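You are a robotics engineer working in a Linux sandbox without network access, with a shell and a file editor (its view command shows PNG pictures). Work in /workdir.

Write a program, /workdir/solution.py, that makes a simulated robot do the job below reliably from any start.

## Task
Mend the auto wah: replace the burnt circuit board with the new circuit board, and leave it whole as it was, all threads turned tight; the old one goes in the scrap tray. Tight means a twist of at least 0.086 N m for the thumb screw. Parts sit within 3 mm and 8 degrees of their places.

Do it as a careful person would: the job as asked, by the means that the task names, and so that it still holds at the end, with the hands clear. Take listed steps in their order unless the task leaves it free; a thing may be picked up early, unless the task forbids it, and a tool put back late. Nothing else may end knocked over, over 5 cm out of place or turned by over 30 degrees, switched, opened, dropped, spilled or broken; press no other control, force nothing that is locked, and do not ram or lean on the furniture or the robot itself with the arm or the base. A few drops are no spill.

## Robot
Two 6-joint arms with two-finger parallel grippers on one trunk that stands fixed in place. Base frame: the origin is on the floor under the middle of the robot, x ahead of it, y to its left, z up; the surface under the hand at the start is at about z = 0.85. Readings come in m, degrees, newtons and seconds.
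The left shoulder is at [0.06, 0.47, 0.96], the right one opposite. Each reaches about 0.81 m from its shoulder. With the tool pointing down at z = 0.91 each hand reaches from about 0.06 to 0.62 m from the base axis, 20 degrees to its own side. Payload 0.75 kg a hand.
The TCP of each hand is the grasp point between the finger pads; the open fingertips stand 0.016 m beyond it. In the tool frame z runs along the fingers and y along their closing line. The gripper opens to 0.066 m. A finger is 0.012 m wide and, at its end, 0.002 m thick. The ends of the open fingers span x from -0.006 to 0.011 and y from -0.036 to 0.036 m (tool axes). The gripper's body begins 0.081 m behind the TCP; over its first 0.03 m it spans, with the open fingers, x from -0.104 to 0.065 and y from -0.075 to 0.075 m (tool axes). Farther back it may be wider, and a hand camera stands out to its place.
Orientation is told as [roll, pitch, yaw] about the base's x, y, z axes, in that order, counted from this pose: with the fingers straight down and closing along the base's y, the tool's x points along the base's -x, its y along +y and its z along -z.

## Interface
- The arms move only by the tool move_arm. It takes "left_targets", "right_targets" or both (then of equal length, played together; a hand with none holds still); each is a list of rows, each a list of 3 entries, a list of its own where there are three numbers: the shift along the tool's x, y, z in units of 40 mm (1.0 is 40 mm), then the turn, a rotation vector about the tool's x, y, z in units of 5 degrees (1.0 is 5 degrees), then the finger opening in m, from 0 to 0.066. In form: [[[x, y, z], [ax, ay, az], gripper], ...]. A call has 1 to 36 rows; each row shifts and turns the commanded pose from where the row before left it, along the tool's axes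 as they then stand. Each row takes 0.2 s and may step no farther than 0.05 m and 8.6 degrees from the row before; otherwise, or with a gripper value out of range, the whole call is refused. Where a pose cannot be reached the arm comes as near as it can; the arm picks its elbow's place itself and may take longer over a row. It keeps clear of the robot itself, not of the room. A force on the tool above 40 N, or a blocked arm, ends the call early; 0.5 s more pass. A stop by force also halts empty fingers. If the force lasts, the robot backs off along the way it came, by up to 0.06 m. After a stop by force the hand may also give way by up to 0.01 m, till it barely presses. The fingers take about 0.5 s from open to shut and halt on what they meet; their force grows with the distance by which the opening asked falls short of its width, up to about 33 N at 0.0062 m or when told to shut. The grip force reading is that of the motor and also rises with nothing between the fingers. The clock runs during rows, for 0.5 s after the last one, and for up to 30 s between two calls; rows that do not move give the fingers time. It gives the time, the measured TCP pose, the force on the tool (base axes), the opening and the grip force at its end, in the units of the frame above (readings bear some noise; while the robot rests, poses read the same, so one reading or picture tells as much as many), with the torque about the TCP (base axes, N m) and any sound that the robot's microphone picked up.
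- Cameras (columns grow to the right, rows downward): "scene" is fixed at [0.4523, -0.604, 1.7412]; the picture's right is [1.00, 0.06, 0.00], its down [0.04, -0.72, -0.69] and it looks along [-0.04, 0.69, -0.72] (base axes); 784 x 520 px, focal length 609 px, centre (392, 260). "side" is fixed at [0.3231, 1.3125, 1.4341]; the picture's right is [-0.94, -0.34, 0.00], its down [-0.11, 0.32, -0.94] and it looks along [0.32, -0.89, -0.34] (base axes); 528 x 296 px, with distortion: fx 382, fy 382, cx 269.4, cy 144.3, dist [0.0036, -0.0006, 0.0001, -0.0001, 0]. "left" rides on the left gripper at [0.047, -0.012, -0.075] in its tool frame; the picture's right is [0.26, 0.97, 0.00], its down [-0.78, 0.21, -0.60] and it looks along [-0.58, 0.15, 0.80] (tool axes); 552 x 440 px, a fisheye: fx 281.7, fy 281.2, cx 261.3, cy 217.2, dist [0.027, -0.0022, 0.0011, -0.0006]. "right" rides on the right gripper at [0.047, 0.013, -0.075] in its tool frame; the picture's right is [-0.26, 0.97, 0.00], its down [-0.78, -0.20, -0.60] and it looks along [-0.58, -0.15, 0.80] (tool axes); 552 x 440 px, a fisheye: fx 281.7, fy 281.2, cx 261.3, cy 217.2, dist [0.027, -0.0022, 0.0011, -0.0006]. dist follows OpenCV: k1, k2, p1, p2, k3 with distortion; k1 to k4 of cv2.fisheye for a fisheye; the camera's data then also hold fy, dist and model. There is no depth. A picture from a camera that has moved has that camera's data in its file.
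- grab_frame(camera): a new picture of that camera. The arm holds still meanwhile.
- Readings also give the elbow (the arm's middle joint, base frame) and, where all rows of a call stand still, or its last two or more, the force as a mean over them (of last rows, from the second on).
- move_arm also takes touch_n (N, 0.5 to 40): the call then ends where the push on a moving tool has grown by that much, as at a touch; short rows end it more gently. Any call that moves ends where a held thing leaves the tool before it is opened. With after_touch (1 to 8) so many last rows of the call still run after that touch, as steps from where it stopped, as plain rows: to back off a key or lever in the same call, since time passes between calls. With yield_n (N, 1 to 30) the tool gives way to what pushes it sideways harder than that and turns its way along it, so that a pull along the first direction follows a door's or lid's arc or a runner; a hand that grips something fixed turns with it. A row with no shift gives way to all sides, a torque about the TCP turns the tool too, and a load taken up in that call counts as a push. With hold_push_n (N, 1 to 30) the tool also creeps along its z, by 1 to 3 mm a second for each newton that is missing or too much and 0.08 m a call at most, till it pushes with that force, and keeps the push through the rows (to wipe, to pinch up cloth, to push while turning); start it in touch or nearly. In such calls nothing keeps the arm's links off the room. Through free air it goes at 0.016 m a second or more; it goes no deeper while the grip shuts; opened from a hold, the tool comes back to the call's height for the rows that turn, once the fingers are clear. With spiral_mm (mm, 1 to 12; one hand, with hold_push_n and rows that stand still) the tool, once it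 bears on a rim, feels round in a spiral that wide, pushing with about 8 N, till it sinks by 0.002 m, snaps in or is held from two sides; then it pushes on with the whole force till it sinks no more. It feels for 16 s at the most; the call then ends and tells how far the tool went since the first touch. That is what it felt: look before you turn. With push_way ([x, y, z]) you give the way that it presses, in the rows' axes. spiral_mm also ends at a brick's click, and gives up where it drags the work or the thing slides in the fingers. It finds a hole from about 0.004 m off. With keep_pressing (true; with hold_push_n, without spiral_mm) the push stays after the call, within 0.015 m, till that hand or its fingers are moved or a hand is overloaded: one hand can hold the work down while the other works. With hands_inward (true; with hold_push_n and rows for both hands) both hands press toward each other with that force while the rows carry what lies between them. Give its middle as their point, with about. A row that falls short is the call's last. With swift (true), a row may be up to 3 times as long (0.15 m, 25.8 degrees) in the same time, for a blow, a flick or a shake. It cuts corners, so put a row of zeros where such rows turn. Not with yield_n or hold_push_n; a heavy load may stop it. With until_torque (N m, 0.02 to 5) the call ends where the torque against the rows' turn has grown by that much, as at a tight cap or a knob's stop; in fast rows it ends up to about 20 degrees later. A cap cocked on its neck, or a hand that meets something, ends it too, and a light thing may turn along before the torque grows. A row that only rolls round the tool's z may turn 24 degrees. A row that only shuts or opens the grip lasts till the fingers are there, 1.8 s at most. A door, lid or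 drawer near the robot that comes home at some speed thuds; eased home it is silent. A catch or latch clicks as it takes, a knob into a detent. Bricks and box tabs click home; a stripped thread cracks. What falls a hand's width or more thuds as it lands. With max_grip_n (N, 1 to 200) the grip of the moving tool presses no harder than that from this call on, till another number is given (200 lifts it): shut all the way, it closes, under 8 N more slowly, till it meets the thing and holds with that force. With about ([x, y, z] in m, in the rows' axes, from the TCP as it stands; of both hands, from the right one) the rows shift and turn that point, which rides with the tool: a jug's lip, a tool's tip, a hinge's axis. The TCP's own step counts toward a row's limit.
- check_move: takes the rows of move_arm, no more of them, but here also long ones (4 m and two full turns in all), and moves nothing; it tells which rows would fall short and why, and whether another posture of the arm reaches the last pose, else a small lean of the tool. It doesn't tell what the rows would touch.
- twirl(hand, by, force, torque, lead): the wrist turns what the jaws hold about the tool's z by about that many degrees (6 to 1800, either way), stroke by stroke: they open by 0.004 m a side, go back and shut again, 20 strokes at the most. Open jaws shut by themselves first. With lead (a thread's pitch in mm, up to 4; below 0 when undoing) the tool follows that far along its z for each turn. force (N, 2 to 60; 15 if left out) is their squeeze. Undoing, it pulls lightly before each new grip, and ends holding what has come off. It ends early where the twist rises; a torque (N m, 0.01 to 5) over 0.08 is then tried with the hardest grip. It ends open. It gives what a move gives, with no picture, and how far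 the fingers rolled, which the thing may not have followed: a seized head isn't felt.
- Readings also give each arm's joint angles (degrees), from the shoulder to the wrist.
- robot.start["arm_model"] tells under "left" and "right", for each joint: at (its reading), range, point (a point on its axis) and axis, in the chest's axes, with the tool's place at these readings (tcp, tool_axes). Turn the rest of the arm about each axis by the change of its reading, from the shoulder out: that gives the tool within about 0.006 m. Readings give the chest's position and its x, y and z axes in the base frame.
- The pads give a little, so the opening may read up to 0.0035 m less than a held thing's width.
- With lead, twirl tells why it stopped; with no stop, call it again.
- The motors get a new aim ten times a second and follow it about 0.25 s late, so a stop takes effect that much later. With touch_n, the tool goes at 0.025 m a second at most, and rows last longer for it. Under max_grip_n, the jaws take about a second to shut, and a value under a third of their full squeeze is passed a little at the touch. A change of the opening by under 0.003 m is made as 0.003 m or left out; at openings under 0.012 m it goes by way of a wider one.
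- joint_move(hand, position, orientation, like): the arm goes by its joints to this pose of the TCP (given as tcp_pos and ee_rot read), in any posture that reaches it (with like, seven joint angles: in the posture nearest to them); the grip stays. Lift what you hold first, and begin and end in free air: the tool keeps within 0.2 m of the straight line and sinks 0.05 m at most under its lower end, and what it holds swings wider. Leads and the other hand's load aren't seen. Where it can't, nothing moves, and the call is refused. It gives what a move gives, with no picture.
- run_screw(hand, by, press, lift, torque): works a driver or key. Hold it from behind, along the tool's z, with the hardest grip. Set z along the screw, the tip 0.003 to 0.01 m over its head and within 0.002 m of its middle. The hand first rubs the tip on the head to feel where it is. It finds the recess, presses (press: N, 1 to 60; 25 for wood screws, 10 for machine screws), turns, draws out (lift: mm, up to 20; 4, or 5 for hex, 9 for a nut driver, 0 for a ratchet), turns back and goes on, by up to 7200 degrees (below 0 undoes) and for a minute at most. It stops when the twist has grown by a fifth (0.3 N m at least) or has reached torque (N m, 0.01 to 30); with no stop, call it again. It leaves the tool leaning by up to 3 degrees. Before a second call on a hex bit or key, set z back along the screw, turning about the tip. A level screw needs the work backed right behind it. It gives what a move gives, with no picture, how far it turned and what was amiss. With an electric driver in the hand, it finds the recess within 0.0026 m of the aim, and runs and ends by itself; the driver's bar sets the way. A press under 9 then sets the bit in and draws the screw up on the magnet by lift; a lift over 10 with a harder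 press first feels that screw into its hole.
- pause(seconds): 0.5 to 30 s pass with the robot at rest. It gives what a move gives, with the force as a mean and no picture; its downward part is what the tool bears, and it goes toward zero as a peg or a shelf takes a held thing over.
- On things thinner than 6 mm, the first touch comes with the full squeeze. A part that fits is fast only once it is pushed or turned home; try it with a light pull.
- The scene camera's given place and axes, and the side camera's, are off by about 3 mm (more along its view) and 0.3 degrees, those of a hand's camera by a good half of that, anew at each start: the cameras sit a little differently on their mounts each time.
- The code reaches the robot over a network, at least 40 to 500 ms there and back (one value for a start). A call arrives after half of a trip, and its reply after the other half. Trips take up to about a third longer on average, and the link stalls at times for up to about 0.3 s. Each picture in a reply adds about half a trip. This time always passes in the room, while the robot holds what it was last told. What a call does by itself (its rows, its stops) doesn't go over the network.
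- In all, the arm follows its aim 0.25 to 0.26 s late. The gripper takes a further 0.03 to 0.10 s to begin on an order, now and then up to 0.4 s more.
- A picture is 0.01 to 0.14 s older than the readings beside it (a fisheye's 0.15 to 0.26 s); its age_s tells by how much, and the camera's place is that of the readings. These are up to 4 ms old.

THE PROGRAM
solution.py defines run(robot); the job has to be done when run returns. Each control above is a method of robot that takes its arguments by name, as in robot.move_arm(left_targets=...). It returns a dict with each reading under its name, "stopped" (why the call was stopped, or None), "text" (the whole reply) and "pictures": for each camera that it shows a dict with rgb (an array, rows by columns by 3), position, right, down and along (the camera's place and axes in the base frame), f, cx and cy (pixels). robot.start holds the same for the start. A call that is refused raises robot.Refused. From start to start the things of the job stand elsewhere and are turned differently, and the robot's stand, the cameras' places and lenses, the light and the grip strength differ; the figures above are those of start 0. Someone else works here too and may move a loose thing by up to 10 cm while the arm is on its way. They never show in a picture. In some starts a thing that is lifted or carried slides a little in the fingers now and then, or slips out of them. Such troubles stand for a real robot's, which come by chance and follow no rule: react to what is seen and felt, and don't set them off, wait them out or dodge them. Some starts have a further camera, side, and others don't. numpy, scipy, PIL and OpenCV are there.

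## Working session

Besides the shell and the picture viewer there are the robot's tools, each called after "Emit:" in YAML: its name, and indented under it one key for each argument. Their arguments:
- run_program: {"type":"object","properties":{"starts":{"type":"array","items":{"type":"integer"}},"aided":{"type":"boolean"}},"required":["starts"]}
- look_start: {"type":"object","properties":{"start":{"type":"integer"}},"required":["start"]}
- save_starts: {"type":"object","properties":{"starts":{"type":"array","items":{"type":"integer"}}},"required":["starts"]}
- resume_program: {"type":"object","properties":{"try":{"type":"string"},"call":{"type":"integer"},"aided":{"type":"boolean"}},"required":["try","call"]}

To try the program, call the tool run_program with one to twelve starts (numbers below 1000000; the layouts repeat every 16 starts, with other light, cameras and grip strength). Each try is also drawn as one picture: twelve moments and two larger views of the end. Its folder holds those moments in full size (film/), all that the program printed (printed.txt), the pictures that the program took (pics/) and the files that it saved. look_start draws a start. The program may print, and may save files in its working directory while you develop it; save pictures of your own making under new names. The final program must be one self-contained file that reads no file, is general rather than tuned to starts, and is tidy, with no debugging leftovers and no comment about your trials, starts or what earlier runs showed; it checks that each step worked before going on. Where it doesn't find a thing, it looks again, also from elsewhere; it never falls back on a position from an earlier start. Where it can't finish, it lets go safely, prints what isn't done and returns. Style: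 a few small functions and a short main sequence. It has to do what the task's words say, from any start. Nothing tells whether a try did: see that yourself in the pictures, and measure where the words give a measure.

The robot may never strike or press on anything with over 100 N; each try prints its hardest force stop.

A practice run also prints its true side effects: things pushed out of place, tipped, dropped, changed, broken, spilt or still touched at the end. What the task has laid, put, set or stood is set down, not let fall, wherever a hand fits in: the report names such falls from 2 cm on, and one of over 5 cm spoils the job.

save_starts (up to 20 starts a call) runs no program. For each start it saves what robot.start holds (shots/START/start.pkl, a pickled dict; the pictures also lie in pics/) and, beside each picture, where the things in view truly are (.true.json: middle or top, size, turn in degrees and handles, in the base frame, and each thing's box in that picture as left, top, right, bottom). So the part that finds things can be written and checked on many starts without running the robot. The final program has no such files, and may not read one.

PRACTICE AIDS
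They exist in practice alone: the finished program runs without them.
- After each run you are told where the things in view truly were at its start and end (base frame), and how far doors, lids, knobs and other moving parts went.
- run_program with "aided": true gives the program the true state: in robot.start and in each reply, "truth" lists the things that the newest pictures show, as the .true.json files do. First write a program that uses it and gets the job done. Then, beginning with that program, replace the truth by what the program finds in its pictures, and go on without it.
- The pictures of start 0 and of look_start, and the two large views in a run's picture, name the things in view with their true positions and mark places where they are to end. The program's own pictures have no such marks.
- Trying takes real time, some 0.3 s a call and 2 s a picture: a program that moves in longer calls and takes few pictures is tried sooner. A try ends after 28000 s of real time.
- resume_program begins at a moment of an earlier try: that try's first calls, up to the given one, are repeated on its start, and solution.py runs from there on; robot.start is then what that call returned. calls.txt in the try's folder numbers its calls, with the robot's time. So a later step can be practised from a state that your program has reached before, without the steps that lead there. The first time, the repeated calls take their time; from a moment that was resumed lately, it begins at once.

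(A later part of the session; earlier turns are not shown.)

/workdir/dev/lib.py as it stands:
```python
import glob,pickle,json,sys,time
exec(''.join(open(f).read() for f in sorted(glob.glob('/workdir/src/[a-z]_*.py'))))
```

```bash
cd /workdir && cat src/c_things.py src/d_hand.py
```

```text
# ---------------------------------------------------------------- the things, in mm and in their own axes
# Seen from above, each has its long side along y; the case's and plate's origin is the middle of the rim.

TABLE = 0.85
RIM = TABLE + 58 * MM
MAT = np.array([(-120, -305), (160, 330)]) * MM             # corners of the work mat, from the cradle
BOARD_SEAT = flat(0, 0, -24 * MM)                           # in the case
BATTERY_SEAT = flat(0, -16 * MM, 1.6 * MM)                  # on a board
SCREW_SEATS = [flat(0, y * MM, 3 * MM) for y in (51, -51)]  # on the plate
THREAD = 4 * MM                                             # a screw that is undone rests this much higher
RACK_PLACE = flat(-75 * MM, 0, -41.5 * MM)                  # from the case
RACK_SEATS = [flat(0, y * MM, -1 * MM) for y in (22, -22)]
TRAY_FLOOR = 4 * MM


class Grip:
    """The ways to hold a thing: poses of the tool in its axes, each with a cost."""

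    def __init__(self, width, opening, tips, yaws):
        self.width, self.opening = width * MM, opening * MM
        tools, costs = [], []
        for tip, tip_cost in tips.items():
            for yaw, yaw_cost in yaws.items():
                for lean in np.array([0, 4, -4, 8, -8, 12, -12, 16, -17, 20, 25]) * DEG:
                    place = flat(*np.array(tip) * MM + (0, 0, 4 * MM * abs(np.sin(lean))), yaw * DEG)
                    tools.append(place @ pose(turn=spin((0, -lean, 0)) @ POINT_DOWN) @ pose((-2 * MM, 0, -TIP)))
                    costs.append(tip_cost + yaw_cost + (lean / (13 * DEG)) ** 2)
        self.tools, self.costs = np.array(tools), np.array(costs)


def make_case():
    walls = [box(*sorted((44 * k, 47 * k)), -59.5, 59.5, -50, 0) for k in (1, -1)]
    walls += [box(-47, 47, *sorted((56.6 * k, 59.5 * k)), -50, 0) for k in (1, -1)]
    edges = [box(-47, 47, -59.5, 59.5, 0, 0), box(-44, 44, -56.6, 56.6, 0, 0)]
    edges += [drum(0, y, 0, 0, 5, sides=16) for y in (51, -51)]
    return Thing("case", [("any", edge) for edge in edges], walls, (180, 170))


def make_plate():
    handle, sheet = box(-31.7, 31.7, -17.8, 17.8, 3, 11), box(-48, 48, -60.5, 60.5, -1, 3)
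    grip = Grip(35.3, 50, {(0, 0, 5): 0, (-8, 0, 5): 0.1}, {0: 0, 180: 0.5})
    parts = [("dark", handle), ("any", box(-47, 47, -59.5, 59.5, 3, 3))]
    parts += [("hole", drum(0, y, 3, 3, 2.65, sides=12)) for y in (51, -51)]
    return Thing("back plate", parts, [handle, sheet], (94, 119), 3 * MM, grip)


def make_screw():
    head = drum(0, 0, 1.3, 9.2, 7.8)
    screw = Thing("thumb screw", [("dark", head)], [head], (16, 16), 0, Grip(14.5, 26, {(0, 0, 3.5): 0}, {0: 0}))
    screw.enough, screw.turns_show = 0.4, False
    return screw


def make_rack():
    return Thing("screw rack", [("hole", drum(0, y, 0, 0, 2.4, sides=14)) for y in (22, -22)], [], ())


def make_lid():
    """The closed pedal as it looks from afar."""
    lid = make_plate()
    lid.name = "pedal"
    lid.parts[2:] = [("dark", carry(seat, make_screw().solids[0])) for seat in SCREW_SEATS]
    return lid


def make_board(name, knob_kind):
    sheet, knob = box(-33, 33, -45, 45, 0, 1.6), drum(0, 25.2, 1.6, 18, 9.15)
    bars = [box(*sorted((a * x, a * 27.3)), *sorted((b * y - 16, b * 16.3 - 16)), 1.6, 8.1)
            for a in (1, -1) for b in (1, -1) for x, y in ((17, 13.9), (24.9, 5.9))]
    parts = [("green", box(-33, 33, -45, 45, 1.6, 1.6)), (knob_kind, drum(0, 25.2, 18, 18, 9.15))]
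    grip = Grip(18.4, 32, {(0, 25.2, 5.5): 0}, {90: 0, 75: 0.1, 105: 0.1, 60: 0.5, 120: 0.5})
    board = Thing(name, parts + [("dark", bar) for bar in bars], [sheet, knob, *bars], (66, 90), 0, grip)
    board.reversible = False
    return board


def make_battery():
    top, body = box(-24.4, 20.1, -12.9, 12.9, 17, 17), box(-24, 20, -12.9, 12.9, 0, 17)
    grip = Grip(25.4, 35, {(0, 0, 5): 0}, {0: 0, 180: 0.5})
    return Thing("battery", [("blue", top)], [body], (56, 56), 0, grip)


def make_tray():
    return Thing("scrap tray", [("red", box(-57.5, 57.5, -75, 75, 0, 28))], [], (115, 150))


# ---------------------------------------------------------------- the hands

PLAY = np.array([0.20, 0.68, 0.40, 0.21, 0.19, 0.20]) * DEG     # how far each joint trails its aim
COARSE = np.array([0.3, 0, 0.4, 0, 0, 0]) * DEG                 # smaller turns of these are left to the wrist
FOCUS = pose((0, 0, 20 * MM))                                   # the point of the tool that is steered
WRIST = 0.2                                                     # behind the TCP
REACH = 0.598                                                   # from shoulder to wrist
ROLL = 165 * DEG                                                # of the last joint, either way
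TRAVEL = RIM + 66 * MM                                          # TCP height at which a held thing clears all others
TOUCH = 4.5 * MM                                                # a hand that trails by this much more is held up


def upright(place, yaw):
    return flat(*place, yaw) @ pose(turn=POINT_DOWN)


def heading(tool):
    _, _, z, w = Rotation.from_matrix(tool[:3, :3] @ POINT_DOWN).as_quat()
    return 2 * np.arctan2(z, w)


def azimuth(vectors):
    return np.arctan2(vectors[..., 1], vectors[..., 0])


class Hand:
    """One arm. It takes true poses; error is what its readings are off by, sag what they trail the aim by."""

    def __init__(self, robot, side):
        self.robot, self.side = robot, side
        self.model = robot.start["arm_model"][side]
        self.shoulder = np.add(self.model["point"][1], robot.start["chest position"])
        self.error, self.bias = np.zeros(6), np.zeros(6)
        self.anchor = self.error            # the error as last seen at the pedal
        self.note(robot.start)
        self.aim, self.opening = upright(nudged(self.read, self.sag(self.read))[:3, 3].round(4), 0), WIDE
        self.mount_fit = -1
        self.calibrate(Picture(robot.start["pictures"][side]))
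        self.rest = upright(self.shoulder * (1, 0.9, 1) + (0.24, 0, 0.11), 0)

    def note(self, reply):
        self.reply = reply
        turn = Rotation.from_euler("xyz", reply[self.side + "_ee_rot"], degrees=True).as_matrix()
        self.read = pose(reply[self.side + "_tcp_pos"], turn @ POINT_DOWN)
        self.gap = reply[self.side + "_finger_gap"]
        self.joints = np.array(reply[self.side + "_joint angles"]) * DEG

    def calibrate(self, picture):
        mount, fit = calibrate_mount(picture, inv(self.read) @ picture.frame, self.gap)
        debug_print("   mount", self.side, mount[:3, 3], fit)  # DEV
        if fit > self.mount_fit:
            self.mount, self.mount_fit = mount, fit

    @property
    def tool(self):
        return nudged(self.read, self.error)

    frame = tool

    def world(self, trial={}):
        return trial.get(self, self.tool)

    def jacobian(self, offset=np.zeros(3)):
        frame, axes, points = np.eye(4), [], []
        for axis, point, at, angle in zip(self.model["axis"], self.model["point"], self.model["at"], self.joints):
            if any(axis):
                axes.append(frame[:3, :3] @ axis)
                points.append(carry(frame, point))
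                frame = frame @ pose(point, spin(np.multiply(axis, angle - at * DEG))) @ pose(np.negative(point))
        return np.c_[np.cross(axes, carry(frame, self.model["tcp"]) + offset - np.array(points)), axes].T

    def arm(self, tools):
        """From the shoulder to the wrist, for poses of the tool."""
        return tools[..., :3, 3] - self.error[:3] - WRIST * tools[..., :3, 2] @ spin(self.error[3:]) - self.shoulder

    def sag(self, tool):
        """The arm's weight bends it the more the farther it reaches; bias is the part that was learnt."""
        x, y, _ = tool[:3, 3] - self.shoulder
        return self.bias + (0, 0, 20 * MM * (x * x + y * y), 2.2 * DEG * y, -2.2 * DEG * x, 0)

    def rolled(self, tool):
        """The angle of the last joint for a pose of the tool."""
        return wrap(heading(tool) - self.error[5] - azimuth(self.arm(tool)))

    def strain(self, tools):
        """How awkward it is to work at these level poses and just over them; infinite where it can't be done."""
        arm = self.arm(tools)
        stretch = norm(arm + (0, 0, 35 * MM), axis=-1)
        roll = wrap(azimuth(tools[..., :3, 1]) - np.pi / 2 - self.error[5] - azimuth(arm))
        possible = (stretch < REACH) & (stretch > 0.34) & (abs(roll) < ROLL)
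        return np.where(possible, 2 * np.maximum(1 - (REACH - stretch) / (30 * MM), 0) ** 2, np.inf)

    def reachable(self, goal):
        """The goal, leant outward as far as the arm's length needs."""
        for _ in range(4):
            arm = self.arm(goal)
            lean = np.cross(goal[:3, 2], unit(arm)) * max(norm(arm) - REACH, 0) / WRIST
            goal = nudged(goal @ FOCUS, np.r_[0, 0, 0, lean]) @ inv(FOCUS)
        return goal

    def miss(self, goal):
        return step_to(goal @ FOCUS, self.tool @ FOCUS)

    def is_at(self, goal, margin):
        miss = self.miss(self.reachable(goal))
        return max(norm(miss[:2]), abs(miss[2]) / 3, norm(miss[3:]) * 0.08) < margin

    def send(self, aims, **options):
        """Move through these aims, which the robot keeps on a grid of 0.1 mm; a number sets the fingers."""
        for first in range(0, len(aims), 36):
            rows, last, opening = [], self.aim, self.opening
            for aim in aims[first:first + 36]:
                if np.isscalar(aim):
                    aim, opening = last, aim
                aim, axes = pose(aim[:3, 3].round(4), aim[:3, :3]), last[:3, :3]
                step, last = step_to(aim, last), aim
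                rows.append([list(step[:3] @ axes / 0.04), list(step[3:] @ axes / (5 * DEG)), opening])
            self.note(self.robot.move_arm(**{self.side + "_targets": rows}, **options))
            self.aim, self.opening = last, opening
            debug_reply(self, "send")  # DEV
            if self.reply["stopped"]:
                self.aim = pose(self.read[:3, 3].round(4), self.read[:3, :3])
                if "until_torque" not in options or "torque" not in self.reply["stopped"]:
                    raise Trouble(f"the {self.side} hand was stopped: {self.reply['stopped']}")
                return

    def shift(self, goal, pace=15 * MM):
        """Move straight to a pose, leading each joint by its play, and learn the bias from the outcome."""
        goal, before, slope = self.reachable(goal), self.read, self.jacobian()
        weighed = self.jacobian(self.tool[:3, 2] * FOCUS[2, 3]) / spread(0.2, 0.6, 1, 0.2)[:, None]
        wanted = self.miss(goal) / spread(0.2, 0.6, 1, 0.2)
        used = abs(np.linalg.solve(weighed, wanted)) >= COARSE
        turns = np.linalg.lstsq(weighed * used, wanted, rcond=None)[0]
        lead = PLAY * np.sign(turns) * (abs(turns) > 0.06 * DEG)
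        step = step_to(goal, self.tool) if used.all() or max(abs(turns)) > 5 * DEG else slope @ turns
        self.send(line(self.aim, nudged(before, step + slope @ lead + self.sag(goal)), pace))
        limit = spread(4, 6, 1.2, 1.2)
        short = (step - step_to(self.read, before)).clip(-limit, limit)
        self.bias = (self.bias + short * (0.25 + 0.5 * abs(short) / limit)).clip(-1.5 * limit, 1.5 * limit)
        debug_miss(self, goal, before, turns, slope, False)  # DEV

    def settle(self, goal, margin=2 * MM):
        for _ in range(3):
            if not self.is_at(goal, margin):
                self.shift(goal)

    def glide(self, goal, slack=18 * MM):
        """Sink to a pose by small shifts, since joints that keep turning one way have no play.

        Tells whether the hand got there without falling behind its aim by more than slack."""
        limit = self.read[2, 3] - self.aim[2, 3] + slack
        trace = []  # DEV
        while (miss := self.miss(goal))[2] < -0.8 * MM and self.read[2, 3] - self.aim[2, 3] < limit:
            trace.append((miss, self.read[2, 3] - self.aim[2, 3] - limit + slack))  # DEV
            aside = miss[:2] / max(norm(miss[:2]) / MM, 1) * (norm(miss[:2]) > 0.3 * MM)
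            turn = np.clip(miss[5], -0.4 * DEG, 0.4 * DEG) * (abs(miss[5]) > 0.3 * DEG)
            self.send([nudged(self.aim, np.r_[aside, max(miss[2], -slack / 2, -3 * MM), 0, 0, turn])])
            limit += max(aside @ unit(self.arm(goal)[:2]), 0) / 2   # reaching out lifts a shoulder that sticks
        debug_glide(self, trace + [(miss, self.read[2, 3] - self.aim[2, 3] - limit + slack)], slack)  # DEV
        return miss[2] >= -0.8 * MM

    def touch_down(self):
        self.glide(raised(self.tool, -20 * MM), 1.2 * TOUCH)

    def rise(self):
        """Straight up out of the work, then on to the travel height."""
        for height in (25 * MM, 1):
            room = TRAVEL - self.tool[2, 3]
            if room > 4 * MM:
                self.shift(raised(self.tool, min(height, room)), 8 * MM)

    def fly(self, goal):
        """Go to a pose over the goal at travel height or above, by a way that the wrist's roll allows."""
        self.rise()
        goal = self.reachable(raised(goal, max(TRAVEL - goal[2, 3], 0)))
        ends = []
        for tool in (nudged(self.aim, self.error - self.sag(self.aim)), goal):
            yaw = azimuth(self.arm(tool)) + self.rolled(tool) + self.error[5]
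            tilt = Rotation.from_matrix(spin((0, 0, -yaw)) @ tool[:3, :3] @ POINT_DOWN).as_rotvec()
            ends.append(np.r_[carry(tool, (0, 0, -WRIST))[:2], tool[2, 3], yaw, tilt])
        way = ends[1] - ends[0]
        count = int(max(norm(way[:3]) / (25 * MM), (abs(way[3]) + norm(way[4:])) / (7 * DEG))) + 2
        aims = [self.aim]
        for x, y, z, yaw, *tilt in np.linspace(*ends, count + 1)[1:]:
            turn = spin((0, 0, yaw)) @ spin(tilt) @ POINT_DOWN
            tool = self.reachable(pose((x + WRIST * turn[0, 2], y + WRIST * turn[1, 2], z), turn))
            aims += line(aims[-1], nudged(tool, self.sag(tool) - self.error), 45 * MM)
        self.send(aims[1:])

    def park(self):
        if not self.is_at(self.rest, 20 * MM):
            self.fly(self.rest)

    def grip(self, thing):
        self.send([0, 0])
        debug_reply(self, "gripped")  # DEV
        if abs(self.gap - thing.grip.width) > 2 * MM:
            raise Trouble(f"the grip on the {thing.name} failed")

    def release(self, opening):
        """Take the load off the joints and open the fingers."""
        self.send(line(self.aim, nudged(self.read, self.sag(self.read)), 10 * MM) + [opening, opening])

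    def rolls(self, aim, angle, pace=23 * DEG):
        """Aims that turn the last joint to an angle."""
        turn = self.rolled(self.tool) - angle
        count = int(abs(turn) / pace) + 1
        return [aim @ flat(0, 0, 0, turn * (k + 1) / count) for k in range(count)]

    def wind(self, angle):
        """Hop up, turn the last joint to an angle there, and begin to sink again."""
        hop = line(self.aim, raised(self.aim, 18 * MM), 10 * MM)
        turns = self.rolls(hop[-1], angle)
        self.send(hop + turns + [raised(turns[-1], -8 * MM)])

    def wait(self):
        self.note(self.robot.pause(seconds=0.5))

    def picture(self):
        self.wait()
        picture = Picture(self.robot.grab_frame(camera=self.side)["pictures"][self.side])
        if self.mount_fit < 0.85 and self.gap > WIDE - MM:
            self.calibrate(picture)
        picture.hidden = finger_mask(picture, self.mount, self.gap)
        return picture
```

```bash
cd /workdir && cat src/e_bench.py
```

```text
# ---------------------------------------------------------------- what is where

LYING = spread(15, 0, 0, 10)
SEATED = spread(0.7, 0, 0, 0.7)
HELD = spread(1, 1, 1.5, 2)
UNSURE = spread(3, 3, 4, 4)
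THREADED = spread(0, 2, 0, 0)
PERCHES = np.array([0, 12, 35, 58]) * MM    # heights over the table at which a fallen thing may rest


class Seat:
    """The poses that a thing may take on another, and the heights over them at which it can get caught."""

    def __init__(self, on, frames, gates, leeway=2.0):
        self.on, self.frames, self.gates, self.leeway = on, np.array(frames), np.array(gates) * MM, leeway * MM

    def fits(self, thing):
        steps = np.array([step_to(thing.world(), frame) for frame in self.on.world() @ self.frames])
        return (abs(steps) < self.leeway * np.array([1, 1, 0.8, 26, 26, 30])).all(1).any()

    def holds(self, thing):
        return thing.on is self.on and self.fits(thing)


class Bench:
    """The hands and the things, as far as they are known."""

    def __init__(self, robot):
        self.robot = robot
        self.hands = [Hand(robot, "left"), Hand(robot, "right")]
        self.case, self.plate, self.tray, self.battery = make_case(), make_plate(), make_tray(), make_battery()
        self.old, self.new = make_board("burnt board", "any"), make_board("new board", "yellow")
        self.old.twin, self.new.twin = self.new, self.old
        self.screws = [make_screw(), make_screw()]
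        self.rack = make_rack()
        self.things = [self.case, self.plate, self.tray, self.battery, self.old, self.new, *self.screws, self.rack]
        self.rack.on, self.rack.frame = self.case, RACK_PLACE
        self.plate.on, self.plate.frame = self.case, np.eye(4)
        for screw, seat, hole in zip(self.screws, SCREW_SEATS, RACK_SEATS):
            screw.on, screw.frame, screw.home = self.plate, seat, Seat(self.rack, [hole], [13], leeway=4)

    def known(self):
        return [thing for thing in self.things if thing.frame is not None and thing.root().frame is not None]

    def load(self, hand):
        return next((thing for thing in self.things if thing.on is hand), None)

    def context(self, thing):
        """What to look at in order to place a thing, and how unsure each is."""
        if thing is self.case and self.plate.on is not None:
            return {self.plate: FIXED} if self.plate.on is thing else {}
        if thing is self.rack:
            return {thing: spread(1.5, 0, 0, 1), **self.context(self.case)}
        if thing in self.screws and thing.on is self.plate:
            return {thing: THREADED, self.plate: FIXED}
        if thing.on is None or thing is self.plate:
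            return {thing: FIXED}
        return {thing: SEATED, **self.context(thing.on)}

    def check_load(self, hand, picture):
        """Fit the pose of what the hand holds; it may have slid or swung in the fingers."""
        thing, fits = self.load(hand), []
        held, as_before = thing.frame, np.clip(0.95 * thing.match, thing.enough, 0.8)
        swings = (0, 10, -10, 20, -20, 30, -30) if thing.turns_show else (0,)
        for swing, doubt, search in ((0, HELD, 0), *((swing, UNSURE, 24) for swing in swings)):
            thing.frame = FOCUS @ pose(turn=spin((0, swing * DEG, 0))) @ inv(FOCUS) @ thing.passed
            frame = track(picture, hand, hand.mount, {hand: FIXED, thing: doubt}, self.known(), search)[thing]
            fits.append((thing.match, frame))
            if thing.match > as_before:
                break
        good = 0.95 * max(match for match, _ in fits)
        thing.match, frame = next(fit for fit in fits if fit[0] >= good)
        thing.frame = frame if thing.seen else held
        if (abs(step_to(thing.frame, thing.passed)) > 2 * HELD).any():
            thing.passed = thing.frame
        debug_print("   load", _show(thing), [round(float(m), 2) for m, _ in fits])  # DEV

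    def look(self, hand, spreads, search=0):
        """Correct the poses of the hand, its load and the things by a picture; tells whether the first was seen."""
        picture = hand.picture()
        debug_shot(hand, picture, spreads, search)  # DEV
        if self.load(hand):
            self.check_load(hand, picture)
        if not spreads:
            return True
        doubt = UNSURE if not hand.error.any() else spread(3, 2, 0.5, 2) if search else spread(1.5, 1.5, 0.25, 0.5)
        poses = track(picture, hand, hand.mount, {hand: doubt, **spreads}, self.known(), search)
        for thing in [thing for thing in spreads if thing.seen]:
            hand.error = step_to(poses[hand], hand.read)
            if thing.root() is self.case or not hand.anchor.any():
                hand.anchor = hand.error
            while thing:
                thing.frame, thing = poses.get(thing, thing.frame), thing.on
        debug_look(hand, spreads)  # DEV
        return next(iter(spreads)).seen

    def use(self, hand):
        for other in self.hands:
            if other is not hand:
                other.park()

    def views(self, near, hand):
        """Pictures of a place with their cameras' poses: the scene camera's first, unless a hand is there already."""
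        offsets = [(0, 0), (-0.06, 0.08), (-0.06, -0.08), (0.04, 0.16), (0.04, -0.16)]
        for offset in offsets + [None] if hand else [None] + offsets:
            if offset is None:
                picture = Picture(self.robot.grab_frame(camera="scene")["pictures"]["scene"])
                yield picture, picture.frame
            else:
                view = upright((*near[:2, 3] + offset - (0.04, 0), TABLE + 0.2), 0)
                eye = min(self.hands, key=lambda h: norm(h.arm(view)) - 0.1 * (h is hand))
                self.use(eye)
                eye.opening = WIDE
                eye.fly(view)
                picture = eye.picture()
                debug_shot(eye, picture, {}, 0)  # DEV
                yield picture, eye.tool @ eye.mount

    def find(self, thing, near, span, hand=None):
        """Search for a thing round a place, from one view after another."""
        others = [other for other in self.known() if other is not thing and other.root() is not thing]
        face = make_lid() if thing is self.case is self.plate.on else thing
        near = flat(*near[:2, 3], RIM if thing is self.case else TABLE + thing.base, yaw_of(near))
        for picture, camera in self.views(near, hand):
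            heights = PERCHES if hand and thing.grip and picture.fisheye is not None else (0,)
            if search_for(picture, camera, face, near, span, others, heights):
                thing.on, thing.frame = None, face.frame
                return
        raise Trouble(f"the {face.name} was not found")

    def free_spots(self, thing):
        """Poses on the mat where the thing has room, and a cost for each."""
        centre = self.case.world()[:3, 3]
        xs, ys = (centre[k] + np.arange(*MAT[:, k], 15 * MM) for k in (0, 1))
        spots = np.array([flat(0, 0, TABLE + thing.base, yaw * DEG) for yaw in range(0, 360, 30)])
        spots = np.repeat(spots[None], len(xs) * len(ys), 0)
        spots[..., :2, 3] = np.stack(np.meshgrid(xs, ys), -1).reshape(-1, 1, 2)
        spots = spots.reshape(-1, 4, 4)
        grid = np.stack(np.meshgrid(*np.linspace(-thing.size / 2, thing.size / 2, 4).T, [0], [1]), -1).reshape(-1, 4)
        points = (spots @ grid.T).transpose(0, 2, 1)[..., :3]
        inside = np.minimum(points[..., :2] - centre[:2] - MAT[0], centre[:2] + MAT[1] - points[..., :2])
        room = inside.min((1, 2)) + 0.01
        for other in self.known():
            if other.on is None and other is not thing:
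                outside = abs(carry(inv(other.frame), points)[..., :2]) - other.size / 2
                room = np.minimum(room, outside.max(2).min(1))
        costs = 2 * norm(spots[:, :2, 3] - centre[:2], axis=1) + 20 * np.maximum(0.03 - room, 0)
        costs += 0.1 * abs(wrap(azimuth(spots[:, :3, 0]) - yaw_of(thing.world())))
        return spots[room > 0.01], costs[room > 0.01]

    def place_for(self, hand, thing):
        """The best seat, if any, and pose at which to set aside what the hand holds."""
        if thing.home:
            return thing.home, thing.home.frames[0]
        spots, costs = self.free_spots(thing)
        return None, spots[np.argmin(costs + np.minimum(hand.strain(spots @ inv(thing.frame)), 9))]

    def plan(self, thing, seat):
        """The hand, its grip, and the goal: on the seat, or on the mat if there is none or no hand gets there."""
        def strains(frames):
            return np.array([hand.strain(frames[:, None] @ thing.grip.tools) for hand in self.hands])

        spots, costs = self.free_spots(thing)
        goals, ends = [(None, spot) for spot in spots], strains(spots)
        if seat:
            finals = strains(seat.on.world() @ seat.frames)
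            onward = (ends + thing.grip.costs + finals.min(1, keepdims=True)).min((0, 2))
            costs = costs + np.minimum(onward, 9) + (np.inf if thing.home else 2)
            if thing.home or norm(step_to(thing.world(), seat.on.world())[:2]) > 0.09:
                goals += [(seat, frame) for frame in seat.frames]
                ends, costs = np.hstack([ends, finals]), np.r_[costs, np.zeros(len(seat.frames))]
        total = strains(thing.world()[None]) + thing.grip.costs + ends + costs[:, None]
        hand, goal, grip = np.unravel_index(np.argmin(total), total.shape)
        if np.isinf(total.min()):
            raise Trouble(f"no hand can move the {thing.name}")
        debug_plan(self, thing, hand, grip, goals[goal], total.min())  # DEV
        return self.hands[hand], thing.grip.tools[grip], *goals[goal]
```

```bash
cd /workdir && cat src/f_moves.py
```

```text
# ---------------------------------------------------------------- picking and placing

# Where to aim, off a seat's middle and in thirds of its leeway, one time after another until a thing goes in.
OFFSETS = [(0, 0), (0, 0), (1, 0), (-1, 0), (0, 1), (0, -1), (1, 1), (-1, -1), (1, -1), (-1, 1), (2, 0), (-2, 0)]


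def drawn_back(tool):
    """The pose from which the camera sees at travel height what it would see from tool."""
    return tool @ pose((0, 0, (TRAVEL - tool[2, 3]) / tool[2, 2]))


def visit(bench, hand, thing, tool):
    """Fly over a thing, as for a pose of the tool, and look at it; if it isn't there, search for it."""
    bench.use(hand)
    hand.opening, hand.error = WIDE, hand.anchor
    hand.fly(drawn_back(tool))
    spreads = bench.context(thing)
    if thing.root() is not bench.case:
        spreads[thing.root()] = LYING
    if not bench.look(hand, spreads, search=40):
        missing = thing if any(other.seen for other in spreads) else thing.root()
        bench.find(missing, missing.world(), 0.13, hand)
        raise Trouble(f"the {missing.name} was not where it had been")


def hover(bench, hand, goal, thing):
    """Steer to goal(), which each picture of a thing makes more exact; tells whether that was seen."""
    for _ in range(3):
        hand.settle(goal())
        seen = bench.look(hand, bench.context(thing)) or bench.look(hand, bench.context(thing), search=10)
        if hand.is_at(goal(), 2.5 * MM):
            break
    return seen


def pick(bench, hand, thing, grip):
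    def goal(height=0):
        return raised(thing.world() @ grip, height)

    hand.opening = thing.grip.opening
    hand.shift(goal(35 * MM))
    seen = hover(bench, hand, lambda: goal(22 * MM), thing)
    if not (seen and hand.glide(goal(12 * MM)) and bench.look(hand, bench.context(thing))):
        raise Trouble(f"the {thing.name} has shifted")
    if not hand.glide(goal(), 2 * TOUCH):
        raise Trouble(f"the fingers don't get down to the {thing.name}")
    hand.grip(thing)
    thing.pass_to(hand)
    hand.shift(raised(hand.tool, 14 * MM), 3 * MM)
    hand.rise()


def pass_gate(bench, hand, seat, goal, gate, offset):
    """Take the held thing down past a height at which it can get caught; tells whether the way was free."""
    hand.glide(goal(gate + 11 * MM, offset))
    bench.look(hand, bench.context(seat.on))
    hand.glide(goal(gate + 2 * MM, offset))
    return hand.glide(goal(gate - 3.5 * MM, offset), TOUCH)


def insert(bench, hand, thing, seat, goal):
    """Lower the held thing until it is seen to sit; where it gets caught, lift it and aim a little aside."""
    for offset in np.array(OFFSETS) * seat.leeway / 3:
        hand.rise()
        hover(bench, hand, lambda: goal(seat.gates[0] + 22 * MM), seat.on)
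        if not thing.seen:
            raise Trouble(f"the {thing.name} has slipped in the fingers")
        if all(pass_gate(bench, hand, seat, goal, gate, offset) for gate in seat.gates):
            hand.touch_down()
            bench.look(hand, bench.context(seat.on))
            debug_print("   DOWN at", (-hand.miss(goal()) / U).round(1), seat.fits(thing))  # DEV
            if seat.fits(thing):
                return
        debug_print("   CAUGHT", thing.name, offset / MM, (-hand.miss(goal()) / U).round(1))  # DEV
        debug_truth(bench, thing)  # DEV
    raise Trouble(f"the {thing.name} doesn't go home")


def put(bench, hand, thing, seat, frame):
    """Set the held thing on a seat or on the mat; tells whether it was seen there afterwards."""
    def goal(height=0, offset=(0, 0)):
        return pose((*offset, height)) @ (frame if seat is None else seat.on.world() @ frame) @ inv(thing.frame)

    hand.fly(goal())
    bench.look(hand, {})
    if seat:
        insert(bench, hand, thing, seat, goal)
    else:
        hand.settle(goal(22 * MM), 3 * MM)
        hand.glide(goal(8 * MM))
        hand.touch_down()
        debug_print("   DOWN at", (-hand.miss(goal()) / U).round(1))  # DEV
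    hand.release(thing.grip.opening)
    thing.on, thing.frame = seat and seat.on, frame
    hand.shift(raised(hand.tool, 25 * MM), 5 * MM)
    hand.opening = WIDE
    hand.shift(raised(hand.tool, 10 * MM))
    seen = bench.look(hand, {**bench.context(thing), thing: UNSURE if seat else LYING}, search=16)
    if seen and seat and seat.holds(thing):
        thing.frame = frame
    debug_truth(bench, thing)  # DEV
    return seen


def move(bench, thing, seat=None):
    """Take a thing one stage on its way to a seat, or to the mat; tells whether it got through that stage."""
    hand, grip, seat, frame = bench.plan(thing, seat)
    elsewhere = seat and seat.on.root() is not thing.root()
    if elsewhere:                           # the empty hand goes there first, to learn how its readings are off
        visit(bench, hand, seat.on, seat.on.world() @ frame @ grip)
        hover(bench, hand, lambda: raised(seat.on.world() @ frame @ grip, seat.gates[0] + 15 * MM), seat.on)
    error, planned = hand.error, thing.world()
    visit(bench, hand, thing, planned @ grip)
    if (abs(step_to(thing.world(), planned)) > spread(15, 15, 8, 8)).any():
        return False
    pick(bench, hand, thing, grip)
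    if elsewhere:
        hand.error = error
    return put(bench, hand, thing, seat, frame)


def bring(bench, thing, seat):
    return seat.holds(thing) or (move(bench, thing, seat) and seat.holds(thing))


def let_go(bench):
    """After a mishap: set down what a hand still holds, or else note where it fell and free the fingers."""
    for hand in bench.hands:
        thing = bench.load(hand)
        if hand.opening and not thing:
            continue
        hand.wait()
        if thing and not hand.opening and abs(hand.gap - thing.grip.width) < 3 * MM:
            put(bench, hand, thing, *bench.place_for(hand, thing))
            continue
        if thing:
            thing.on, thing.frame = None, flat(*thing.world()[:2, 3], TABLE + thing.base, yaw_of(thing.world()))
        hand.release(min(hand.gap + 8 * MM, WIDE))
        hand.rise()
        if thing:
            bench.find(thing, thing.frame, 0.13, hand)


# ---------------------------------------------------------------- the thumb screws

def head_grip(screw, yaw, height=0):
    return upright(carry(screw.world(), (0, 0, 3.5 * MM + TIP + height)), yaw)


def go_to_screw(bench, screw):
    """Bring the nearer hand over a screw, with its fingers a little wider than the head."""
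    hand = min(bench.hands, key=lambda h: norm(h.arm(head_grip(screw, 0))))
    visit(bench, hand, screw, head_grip(screw, 0))
    hand.opening = screw.grip.opening
    if not hover(bench, hand, lambda: head_grip(screw, 0, 14 * MM), screw):
        raise Trouble("a thumb screw has shifted")
    return hand


def take_head(bench, hand, screw, roll):
    """Wind the wrist back to this angle and grip the head; tells how high that stands over its seat."""
    hand.wind(roll)
    if not hover(bench, hand, lambda: head_grip(screw, heading(hand.tool), 11 * MM), screw):
        raise Trouble("a thumb screw has shifted")
    hand.glide(head_grip(screw, heading(hand.tool)))
    hand.grip(screw)
    return screw.frame[2, 3] - SCREW_SEATS[0][2, 3]


def undo(bench, screw):
    """Turn a screw back until it has risen out of its thread."""
    hand, heights = go_to_screw(bench, screw), []
    while len(heights) < 14:
        heights.append(take_head(bench, hand, screw, -ROLL))
        hand.send(hand.rolls(hand.aim, ROLL))
        debug_reply(hand, "turned %.1f" % (heights[-1] / MM))  # DEV
        hand.release(screw.grip.opening)
        if len(heights) >= 8 and min(heights[-4:]) > THREAD / 2:
            return True
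    raise Trouble("a thumb screw doesn't come loose")


def tighten(bench, screw):
    """Turn a screw in until its head is down and it resists twice running with well over the twist asked for."""
    hand, resisted = go_to_screw(bench, screw), False
    for twist in [0.15] * 10 + [0.11] * 5:  # fingers that slip on the head before the first still reach the second
        height = take_head(bench, hand, screw, ROLL)
        hand.send(hand.rolls(raised(hand.aim, -1.5 * MM), -ROLL, 9.5 * DEG), until_torque=twist)
        debug_reply(hand, "turned %.1f by %.0f" % (height / MM, (ROLL - hand.rolled(hand.tool)) / DEG))  # DEV
        tight = resisted and height < THREAD / 3 and hand.rolled(hand.tool) > ROLL - 70 * DEG
        resisted = bool(hand.reply["stopped"])
        hand.release(screw.grip.opening)
        if tight and resisted:
            debug_truth(bench, screw)  # DEV
            return True
    raise Trouble("a thumb screw doesn't get tight")
```

```bash
cd /workdir && cat src/g_job.py src/z_dev.py
```

```text
# ---------------------------------------------------------------- the job

def survey(bench):
    """Find the pedal, the new board and the tray, and show the pedal to each hand that can work at it."""
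    bench.find(bench.case, flat(0.38, 0.05, 0), 0.25)
    for thing in (bench.new, bench.tray):
        bench.find(thing, flat(0.38, bench.case.frame[1, 3] - 0.15, 0), 0.25)
    view, doubt = upright(bench.case.frame[:3, 3], 0), spread(15, 0, 0, 0.5)
    for hand in sorted(bench.hands, key=lambda h: norm(h.arm(view))):
        if np.isfinite(hand.strain(bench.case.frame @ bench.plate.grip.tools)).any():
            bench.use(hand)
            hand.fly(view)
            if not bench.look(hand, {bench.plate: FIXED, bench.case: doubt}, search=50):
                raise Trouble("the pedal was not recognised from close by")
            doubt = FIXED
    return True


def open_pedal(bench):
    if not move(bench, bench.plate):
        return False
    bench.old.on, bench.old.frame = bench.case, BOARD_SEAT
    bench.battery.on, bench.battery.frame = bench.old, BATTERY_SEAT
    return True


def steps(bench):
    """What to do, in order; each function tells whether it saw its step done."""
    in_tray = Seat(bench.tray, [flat(0, 0, TRAY_FLOOR, yaw * DEG) for yaw in (0, 15, -15, 90, -90, 180, 165, -165)],
                   [12], leeway=8)
    on_pins = Seat(bench.case, [BOARD_SEAT], [24, 8])
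    in_pocket = Seat(bench.new, [BATTERY_SEAT], [6.5])
    on_case = Seat(bench.case, [np.eye(4)], [4.5])
    in_holes = [Seat(bench.plate, [raised(seat, THREAD)], [8], leeway=3) for seat in SCREW_SEATS]
    first, second = bench.screws
    return [
        ("find the things", survey),
        ("undo the first screw", undo, first),
        ("put the first screw in the rack", bring, first, first.home),
        ("undo the second screw", undo, second),
        ("put the second screw in the rack", bring, second, second.home),
        ("take off the back plate", open_pedal),
        ("take out the battery", move, bench.battery),
        ("take out the burnt board", move, bench.old, in_tray),
        ("fit the new board", bring, bench.new, on_pins),
        ("put the battery back", bring, bench.battery, in_pocket),
        ("put the back plate on", bring, bench.plate, on_case),
        ("put the first screw back", bring, first, in_holes[0]),
        ("put the second screw back", bring, second, in_holes[1]),
        ("tighten the first screw", tighten, first),
        ("tighten the second screw", tighten, second),
        ("put the burnt board in the scrap tray", bring, bench.old, in_tray),
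    ]


def attempt(bench, step, *things, tries=8):
    """Try a step until it is done, each time with empty hands."""
    for _ in range(tries):
        try:
            let_go(bench)
            if step(bench, *things):
                return True
        except (Trouble, bench.robot.Refused) as trouble:
            print(f"Setback: {trouble}.")
            debug_trouble(bench, trouble)  # DEV
    return False


def withdraw(bench):
    bench.use(None)
    return True


def run(robot):
    robot = Proxy(robot)  # DEV
    bench = Bench(robot)
    to_do = steps(bench)
    debug_resume(bench, to_do)  # DEV
    while to_do and attempt(bench, *to_do[0][1:]):
        to_do.pop(0)
        if debug_step(bench, to_do): break  # DEV
    attempt(bench, withdraw)
    print("Not done: " + ", ".join(step[0] for step in to_do) + "." if to_do else "The auto wah is mended.")
    debug_truth(bench)  # DEV


import pickle, os, copy, sys
np.set_printoptions(precision=4, suppress=True, linewidth=200)
DBG = dict(n=0, quiet=False, last=None, call=0)
RESUME = None   # (run folder, call)
STOP = None
_Picture_init = Picture.__init__
def _init(self, data):
    _Picture_init(self, data); self.data = data
Picture.__init__ = _init
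U = spread(1, 1, 1, 1)
def debug_print(*a):
    if DBG['quiet']: return
    if 'log' not in DBG: DBG['log'] = open('log.txt', 'w')
    print(*a, file=DBG['log'], flush=True)
def debug_reply(hand, tag):
    l = hand.reply; h = hand.side
    ex = [x for x in l['text'].split('\n') if not x.startswith(('left_', 'right_', 'chest', 'clock', 'left joints', 'right joints', 'stops so far'))]
    if ex or tag != 'send':
        debug_print('#%d' % DBG['call'], tag, h, 't=%.1f' % l['clock'], 'tool', hand.tool[:3, 3], l[h + '_ee_rot'], 'F', l[h + '_wrist_force'], 'T', l[h + '_ft_torque'], 'gap', l[h + '_finger_gap'], l[h + '_grip_force'], ' | '.join(ex))
def debug_miss(hand, goal, before, turns, slope, touching):
    debug_print('   miss', (hand.miss(goal) / U).round(1), 'bias', (hand.bias / U).round(1), 'touch' if touching else '')
    with open('moves.pkl', 'ab') as f:
        pickle.dump(dict(side=hand.side, call=DBG['call'], before=before, read=hand.read, aim=hand.aim, turns=turns, slope=slope, slope2=hand.jacobian(), touching=touching,
                         bias=hand.bias.copy(), miss=hand.miss(goal), joints=hand.joints, shoulder=hand.shoulder, F=hand.reply[hand.side + '_wrist_force']), f)
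def debug_glide(hand, trace, slack):
    debug_print('   glide' + ('!' if slack < 0.012 else ''), ' '.join('%.1f,%.1f,%.1f/%.1f' % (*(m[:3] / MM), lag / MM) for m, lag in trace), 'rot', (trace[-1][0][3:] / DEG).round(1))
def _state(bench):
    ids = {x: k for k, x in enumerate(bench.things + bench.hands)}
    return dict(things=[(ids.get(t.on), t.frame) for t in bench.things], passed=[t.passed for t in bench.things],
                hands=[{k: v for k, v in vars(h).items() if k not in ('robot', 'rest')} for h in bench.hands])
def _restore(bench, state):
    every = bench.things + bench.hands
    for t, (on, frame) in zip(bench.things, state['things']): t.on, t.frame = None if on is None else every[on], frame
    for t, f in zip(bench.things, state.get('passed', ())): t.passed = f
    for h, d in zip(bench.hands, state['hands']): vars(h).update(d)
def debug_shot(hand, picture, spreads=(), search=0, tag=''):
    bench = DBG['bench']
    d = dict(pic=_pack(dict(pictures=dict(p=picture.data)))['pictures']['p'], cam=hand.side, tag=tag or DBG.get('step', ''), state=_state(bench),
             spreads=[(bench.things.index(t), s) for t, s in dict(spreads).items()], truth=DBG.get('truth'), search=search, call=DBG['call'])
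    DBG['last'] = d; DBG['lastpic'] = picture; DBG['dump'] = bool(spreads)
    DBG['n'] += 1; pickle.dump(d, open('shot%03d.pkl' % DBG['n'], 'wb'))
    if not spreads: debug_print('   SHOT', DBG['n'], '#%d' % DBG['call'], hand.side)
def debug_fit(picture, edges, close):
    picture.fit = [(e[2], e[5], c) for e, c in zip(edges, close)]
    if DBG.get('lastpic') is picture:
        DBG['last']['fit'] = picture.fit
        pickle.dump(DBG['last'], open('shot%03d.pkl' % DBG['n'], 'wb'))
def _show(t):
    f = t.frame
    if isinstance(t.on, Hand): f = pose(turn=POINT_DOWN) @ f
    r = Rotation.from_matrix(f[:3, :3]).as_euler('xyz', degrees=True)
    return '%s %.2f %s %s' % (t.name.split()[-1], t.match, (f[:3, 3] / MM).round(1).tolist(), r.round(1).tolist())
def debug_look(hand, spreads):
    debug_print('   LOOK', DBG['n'], '#%d' % DBG['call'], hand.side, (hand.error / U).round(1), ' | '.join(_show(t) for t in spreads))
def debug_plan(bench, thing, hand, grip, goal, cost):
    g = thing.grip.tools[grip]
    debug_print('   PLAN', thing.name, bench.hands[hand].side, 'yaw', round(heading(g) / DEG), 'lean', round(np.arcsin((spin((0, 0, -heading(g))) @ g[:3, 2])[0]) / DEG),
                'to', goal[0] and goal[0].on.name, goal[1][:3, 3], round(yaw_of(goal[1]) / DEG), 'cost %.2f' % cost)
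def debug_truth(bench, thing=None):
    if 'truth' not in bench.robot.start: return
    for t in bench.robot.grab_frame(camera='scene')['truth']:
        names = ('board', 'blue batt', 'plate', 'screw', 'pedal case', 'scrap') if thing is None else (thing.name.split()[0].replace('battery', 'blue batt'), 'pedal case')
        if any(n in t['name'] for n in names) and 'centre' in t:
            debug_print('   TRUE', t['name'], t['centre'], t['yaw'], t['tilt'], t['foot_top_z'])
def debug_step(bench, to_do):
    DBG['step'] = to_do[0][0] if to_do else 'end'
    clock = max(h.reply['clock'] for h in bench.hands)
    debug_print('=== STEP', DBG['step'], '#%d' % DBG['call'], 't=%.0f' % clock)
    pickle.dump((len(to_do), DBG['n'], _state(bench)), open('ckpt%04d.pkl' % DBG['call'], 'wb'))
    DBG['to_do'] = to_do
    return STOP is not None and STOP in DBG['step']
def debug_trouble(bench, trouble):
    debug_print('!!! TROUBLE', trouble, '#%d' % DBG['call'], 't=%.0f' % max(h.reply['clock'] for h in bench.hands))
    debug_truth(bench)
    if 'to_do' in DBG: pickle.dump((len(DBG['to_do']), DBG['n'], _state(bench)), open('ckpt%04d.pkl' % DBG['call'], 'wb'))
    DBG['troubles'] = DBG.get('troubles', 0) + 1
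    if DBG['troubles'] > MAX_TROUBLES: raise SystemError('too many troubles')
MAX_TROUBLES = 8
def debug_resume(bench, to_do):
    DBG['bench'] = bench
    if RESUME:
        left, DBG['n'], state = pickle.load(open('/workdir/runs/%s/ckpt%04d.pkl' % RESUME, 'rb'))
        _restore(bench, state); del to_do[:len(to_do) - left]; DBG['call'] = RESUME[1]
    DBG['to_do'] = to_do
def _pack(r):
    r = dict(r)
    if r.get('pictures'):
        r['pictures'] = {c: {**p, 'rgb': cv2.imencode('.png', p['rgb'])[1]} for c, p in r['pictures'].items()}
    return r
class Proxy:
    def __init__(self, robot):
        self.robot = robot; self.Refused = robot.Refused
        self.start = pickle.load(open('/workdir/runs/%s/start.pkl' % RESUME[0], 'rb')) if RESUME else robot.start
        pickle.dump(self.start, open('start.pkl', 'wb'))
    def __getattr__(self, name):
        def call(**k):
            DBG['call'] += 1
            r = getattr(self.robot, name)(**k)
            if r.get('truth'): DBG['truth'] = r['truth']
            return r
        return call
```

```bash
cd /workdir && cat dev/t3.py dev/rep.py dev/show.py dev/ed.py; ls runs | tail -30; head -30 runs/024_start9/log.txt | cut -c1-220
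```

```text
exec(open('/workdir/dev/rep.py').read())
import re
def load_old(run,i):
    b=get_bench(run); s=pickle.load(open(f'/workdir/runs/{run}/shot{i:03d}.pkl','rb')); st=s['state']
    if len(st['things'])==8: st=dict(things=[(None if on is None else on+(on>=8),f) for on,f in st['things']]+[(0,RACK_PLACE)],hands=st['hands'])
    _restore(b,st); h=b.hands[s['cam']=='right']
    p=Picture({**s['pic'],'rgb':cv2.imdecode(s['pic']['rgb'],1)}); p.hidden=finger_mask(p,h.mount,h.gap)
    return b,h,p,{b.things[k]:v for k,v in s['spreads']},s
if __name__=='__main__':
  for run in sorted(os.listdir('/workdir/runs')):
    if run[:3] not in('019','022','024'): continue
    t=open(f'/workdir/runs/{run}/log.txt').read()
    L=[(int(m[1]),m[2],np.array(m[3].split(),float)) for m in re.finditer(r'LOOK (\d+) #\d+ (\w+) \[([^\]]*)\]',t)]
    for n,side,e in L[:2]:
        b,h,p,sp,s=load_old(run,n)
        if h.error.any(): continue
        later=[x[2] for x in L if x[1]==side][1:7]
        out=[]
        c0=b.case.frame
        for k in range(3):
            poses=track(p,h,h.mount,{h:UNSURE,**sp},b.known(),s['search'] if k==0 else 0)
            h.error=step_to(poses[h],h.read); b.case.frame=poses[b.case]
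            out.append('%.2f %s'%(b.plate.match,(h.error/U)[3:].round(1)))
        print(run,side,' | '.join(out),' later',later[-1][3:] if later else '')
exec(open('/workdir/dev/lib.py').read())
DBG['quiet']=True
from PIL import Image, ImageDraw
class FakeRobot:
    def __init__(s,run): s.start=pickle.load(open(f'/workdir/runs/{run}/start.pkl','rb'))
_B={}
def get_bench(run):
    if run not in _B: _B[run]=FakeRobot(run)
    r=_B[run]
    if not hasattr(r,'hands'): r.hands=Bench(r).hands
    global Hand
    H=Hand; it=iter(r.hands); Hand=lambda *a: next(it)
    try: b=Bench(r)
    finally: Hand=H
    return b
def load(run,i):
    b=get_bench(run); s=pickle.load(open(f'/workdir/runs/{run}/shot{i:03d}.pkl','rb'))
    _restore(b,s['state']); h=b.hands[s['cam']=='right']
    p=Picture({**s['pic'],'rgb':cv2.imdecode(s['pic']['rgb'],1)}); p.hidden=finger_mask(p,h.mount,h.gap)
    return b,h,p,{b.things[k]:v for k,v in s['spreads']},s
def nshots(run): return len(glob.glob(f'/workdir/runs/{run}/shot*.pkl'))
def draw(p,sc=1,crop=None,text='',extra=()):
    im=Image.fromarray(p.data['rgb'])
    if crop: im=im.crop(crop)
    im=im.resize((int(im.width*sc),int(im.height*sc)),Image.BICUBIC);D=ImageDraw.Draw(im)
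    o0=np.array(crop[:2] if crop else (0,0))
    for uv,ok,c in getattr(p,'fit',[]):
        for q,o,k in zip((uv+.5-o0)*sc,ok,c): D.ellipse([q[0]-1,q[1]-1,q[0]+1,q[1]+1],fill=(0,255,0) if o and k else (255,0,0) if o else (255,0,255))
    for q in extra:
        q=(q+.5-o0)*sc; D.ellipse([q[0]-1,q[1]-1,q[0]+1,q[1]+1],fill=(0,255,255))
    D.text((3,3),text,fill=(255,0,255)); return im
def sheet(ims,cols=3,name='/workdir/dev/c.png'):
    w=max(i.width for i in ims);h=max(i.height for i in ims);cols=min(cols,len(ims))
    W=Image.new('RGB',(w*cols,h*((len(ims)+cols-1)//cols)))
    for k,im in enumerate(ims): W.paste(im,((k%cols)*w,(k//cols)*h))
    W.save(name)
# show.py run idx,idx,.. [scale] [cols] [crop]
import sys,pickle,glob,cv2,numpy as np
from PIL import Image, ImageDraw
d=glob.glob('/workdir/runs/%s*'%sys.argv[1])[0]
idx=[]
for x in sys.argv[2].split(','):
    a=x.split('-');idx+=list(range(int(a[0]),int(a[-1])+1))
sc=float(sys.argv[3]) if len(sys.argv)>3 else 1
cols=int(sys.argv[4]) if len(sys.argv)>4 else 3
crop=tuple(int(x) for x in sys.argv[5].split(',')) if len(sys.argv)>5 and sys.argv[5]!='-' else None
ims=[]
for i in idx:
    s=pickle.load(open(f'{d}/shot{i:03d}.pkl','rb'))
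    im=Image.fromarray(cv2.imdecode(s['pic']['rgb'],1))
    if crop: im=im.crop(crop)
    im=im.resize((int(im.width*sc),int(im.height*sc)),Image.BICUBIC);D=ImageDraw.Draw(im)
    if len(sys.argv)<7:
      for uv,ok,c in s.get('fit',[]):
        for p,o,k in zip((uv+.5-(crop[:2] if crop else 0))*sc,ok,c):
            D.ellipse([p[0]-1,p[1]-1,p[0]+1,p[1]+1],fill=(0,255,0) if o and k else (255,0,0) if o else (255,0,255))
    D.text((3,3),f"{i} {s['cam']} {s['tag']}",fill=(255,0,255))
    ims.append(im)
w=max(i.width for i in ims);h=max(i.height for i in ims)
cols=min(cols,len(ims))
W=Image.new('RGB',(w*cols,h*((len(ims)+cols-1)//cols)))
for k,im in enumerate(ims): W.paste(im,((k%cols)*w,(k//cols)*h))
W.save('/workdir/dev/c.png')
def sub(path, old, new):
    path='/workdir/src/'+path
    s=open(path).read(); assert s.count(old)==1,(path,old,s.count(old))
    open(path,'w').write(s.replace(old,new))
def between(path, start, end, new):
    path='/workdir/src/'+path
    s=open(path).read()
    i=s.index(start); j=s.index(end,i) if end else len(s)
    open(path,'w').write(s[:i]+new+s[j:])
013_start3
014_start3
015_start3
016_start3
017_start1
017_start3
017_start6
017_start9
018_start1
019_start0
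019_start10
019_start11
019_start13
019_start15
019_start2
019_start3
019_start5
019_start6
019_start9
020_start9
021_start3
021_start9
022_start13
022_start3
022_start5
022_start9
023_start3
024_start13
024_start5
024_start9
   mount left [ 0.0469 -0.0132 -0.0753] 0.9705882352941176
   mount right [ 0.046   0.0133 -0.0775] 0.9852941176470589
   search pedal [(0.96, [0.357, 0.163, 0.908], 180), (0.96, [0.357, 0.163, 0.908], 0), (0.96, [0.357, 0.17, 0.908], 0), (0.96, [0.357, 0.17, 0.908], 180)]
   search new board [(0.78, [0.281, -0.011, 0.85], -2), (0.33, [0.279, -0.031, 0.85], -2), (0.17, [0.276, 0.04, 0.85], -170), (0.35, [0.282, 0.016, 0.85], 178)]
   search scrap tray [(0.94, [0.42, -0.018, 0.85], 175), (0.94, [0.42, -0.018, 0.85], -5), (0.41, [0.414, -0.059, 0.85], -5), (0.41, [0.414, -0.059, 0.85], 175)]
   LOOK 1 #7 left [-0.4 -0.5 -1.  -2.  -0.1  4.1] plate 0.59 [0.0, 0.0, 0.0] [0.0, 0.0, 0.0] | case 0.97 [368.4, 176.9, 908.0] [0.0, 0.0, -0.2]
!!! TROUBLE the pedal was not recognised from close by #7 t=12
   TRUE new circuit board [0.284, -0.008, 0.859] -92.0 0 [0.85, 0.868]
   TRUE back plate [0.36, 0.17, 0.912] -90.0 0 [0.905, 0.919]
   TRUE thumb screw [0.36, 0.221, 0.91] -90.0 0 [0.899, 0.92]
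   TRUE thumb screw [0.36, 0.119, 0.91] -90.0 0 [0.899, 0.92]
   TRUE wah pedal case [0.36, 0.17, 0.883] -90.0 0 [0.858, 0.908]
   TRUE scrap tray [0.422, -0.024, 0.864] -95.0 0 [0.85, 0.878]
   search pedal [(0.31, [0.576, 0.227, 0.908], -162), (0.33, [0.565, 0.267, 0.908], -119), (0.26, [0.57, 0.228, 0.908], 19), (0.44, [0.606, -0.175, 0.908], 0)]
   SHOT 2 #12 left
   search pedal [(0.91, [0.363, 0.17, 0.908], 3), (0.91, [0.363, 0.17, 0.908], -177), (0.26, [0.363, 0.074, 0.908], 173), (0.26, [0.364, 0.075, 0.908], -7)]
   search new board [(0.67, [0.281, -0.011, 0.85], -2), (0.19, [0.311, 0.007, 0.85], 86), (0.34, [0.281, -0.035, 0.85], -3), (0.3, [0.308, -0.007, 0.85], 86)]
   search scrap tray [(0.94, [0.419, -0.018, 0.85], 175), (0.94, [0.419, -0.018, 0.85], -5), (0.42, [0.414, -0.058, 0.85], 175), (0.42, [0.414, -0.058, 0.85], -5)]
   LOOK 3 #17 left [-0.6 -0.7  0.9 -2.8  0.   6.7] plate 0.67 [0.0, 0.0, 0.0] [0.0, 0.0, 0.0] | case 0.97 [367.4, 175.8, 908.0] [0.0, 0.0, 2.5]
=== STEP undo the first screw #17 t=26
   miss [ 0.9 -1.3  3.9 -0.3 -0.4 -0.1] bias [ 0.3 -0.5  2.3 -0.1 -0.2 -0. ] 
   LOOK 4 #21 left [-1.8 -0.6  4.9 -4.5  0.6  7. ] screw 1.00 [0.0, 51.0, 3.7] [0.0, 0.0, 0.0] | plate 0.78 [0.0, 0.0, 0.0] [0.0, 0.0, 0.0]
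   miss [ 1.5  0.8  0.2 -0.4 -0.1 -0.1] bias [ 0.9 -0.1  2.3 -0.2 -0.1 -0. ] 
   LOOK 5 #24 left [-1.2  1.   3.9 -4.9  0.7  7.5] screw 0.97 [0.0, 51.0, 3.6] [0.0, 0.0, 0.0] | plate 0.79 [0.0, 0.0, 0.0] [0.0, 0.0, 0.0]
   miss [ 0.1 -0.8 -0.4  0.1 -0.2  0.1] bias [ 0.9 -0.4  2.2 -0.2 -0.1  0. ] 
   LOOK 6 #28 left [-1.4  1.   2.9 -4.9  1.   7.5] screw 0.97 [0.0, 51.0, 3.3] [0.0, 0.0, 0.0] | plate 0.82 [0.0, 0.0, 0.0] [0.0, 0.0, 0.0]
   glide 0.5,-0.9,-10.3/0.0 0.2,0.1,-7.1/-0.2 -0.2,-0.1,-5.4/1.1 -0.4,0.1,-1.4/0.1 -0.0,-0.5,-0.2/0.3 rot [ 0.1 -0.7 -0.1]
#33 gripped left t=48.1 tool [0.3653 0.2269 0.9307] [-4.6, -1.4, 154.0] F [3.4, -2.4, 8.2] T [0.17, 0.22, 0.06] gap 0.0144 32.8 
#34 turned 0.3 left t=52.0 tool [0.3653 0.2263 0.9305] [-3.4, -3.4, 123.9] F [3.1, -2.3, 5.9] T [0.15, -0.11, -0.05] gap 0.0144 33.1 
   LOOK 7 #38 left [-2.1  0.8  2.9 -5.3  1.4  8. ] screw 0.91 [0.0, 51.0, 5.0] [0.0, 0.0, 0.0] | plate 0.68 [0.0, 0.0, 0.0] [0.0, 0.0, 0.0]
```

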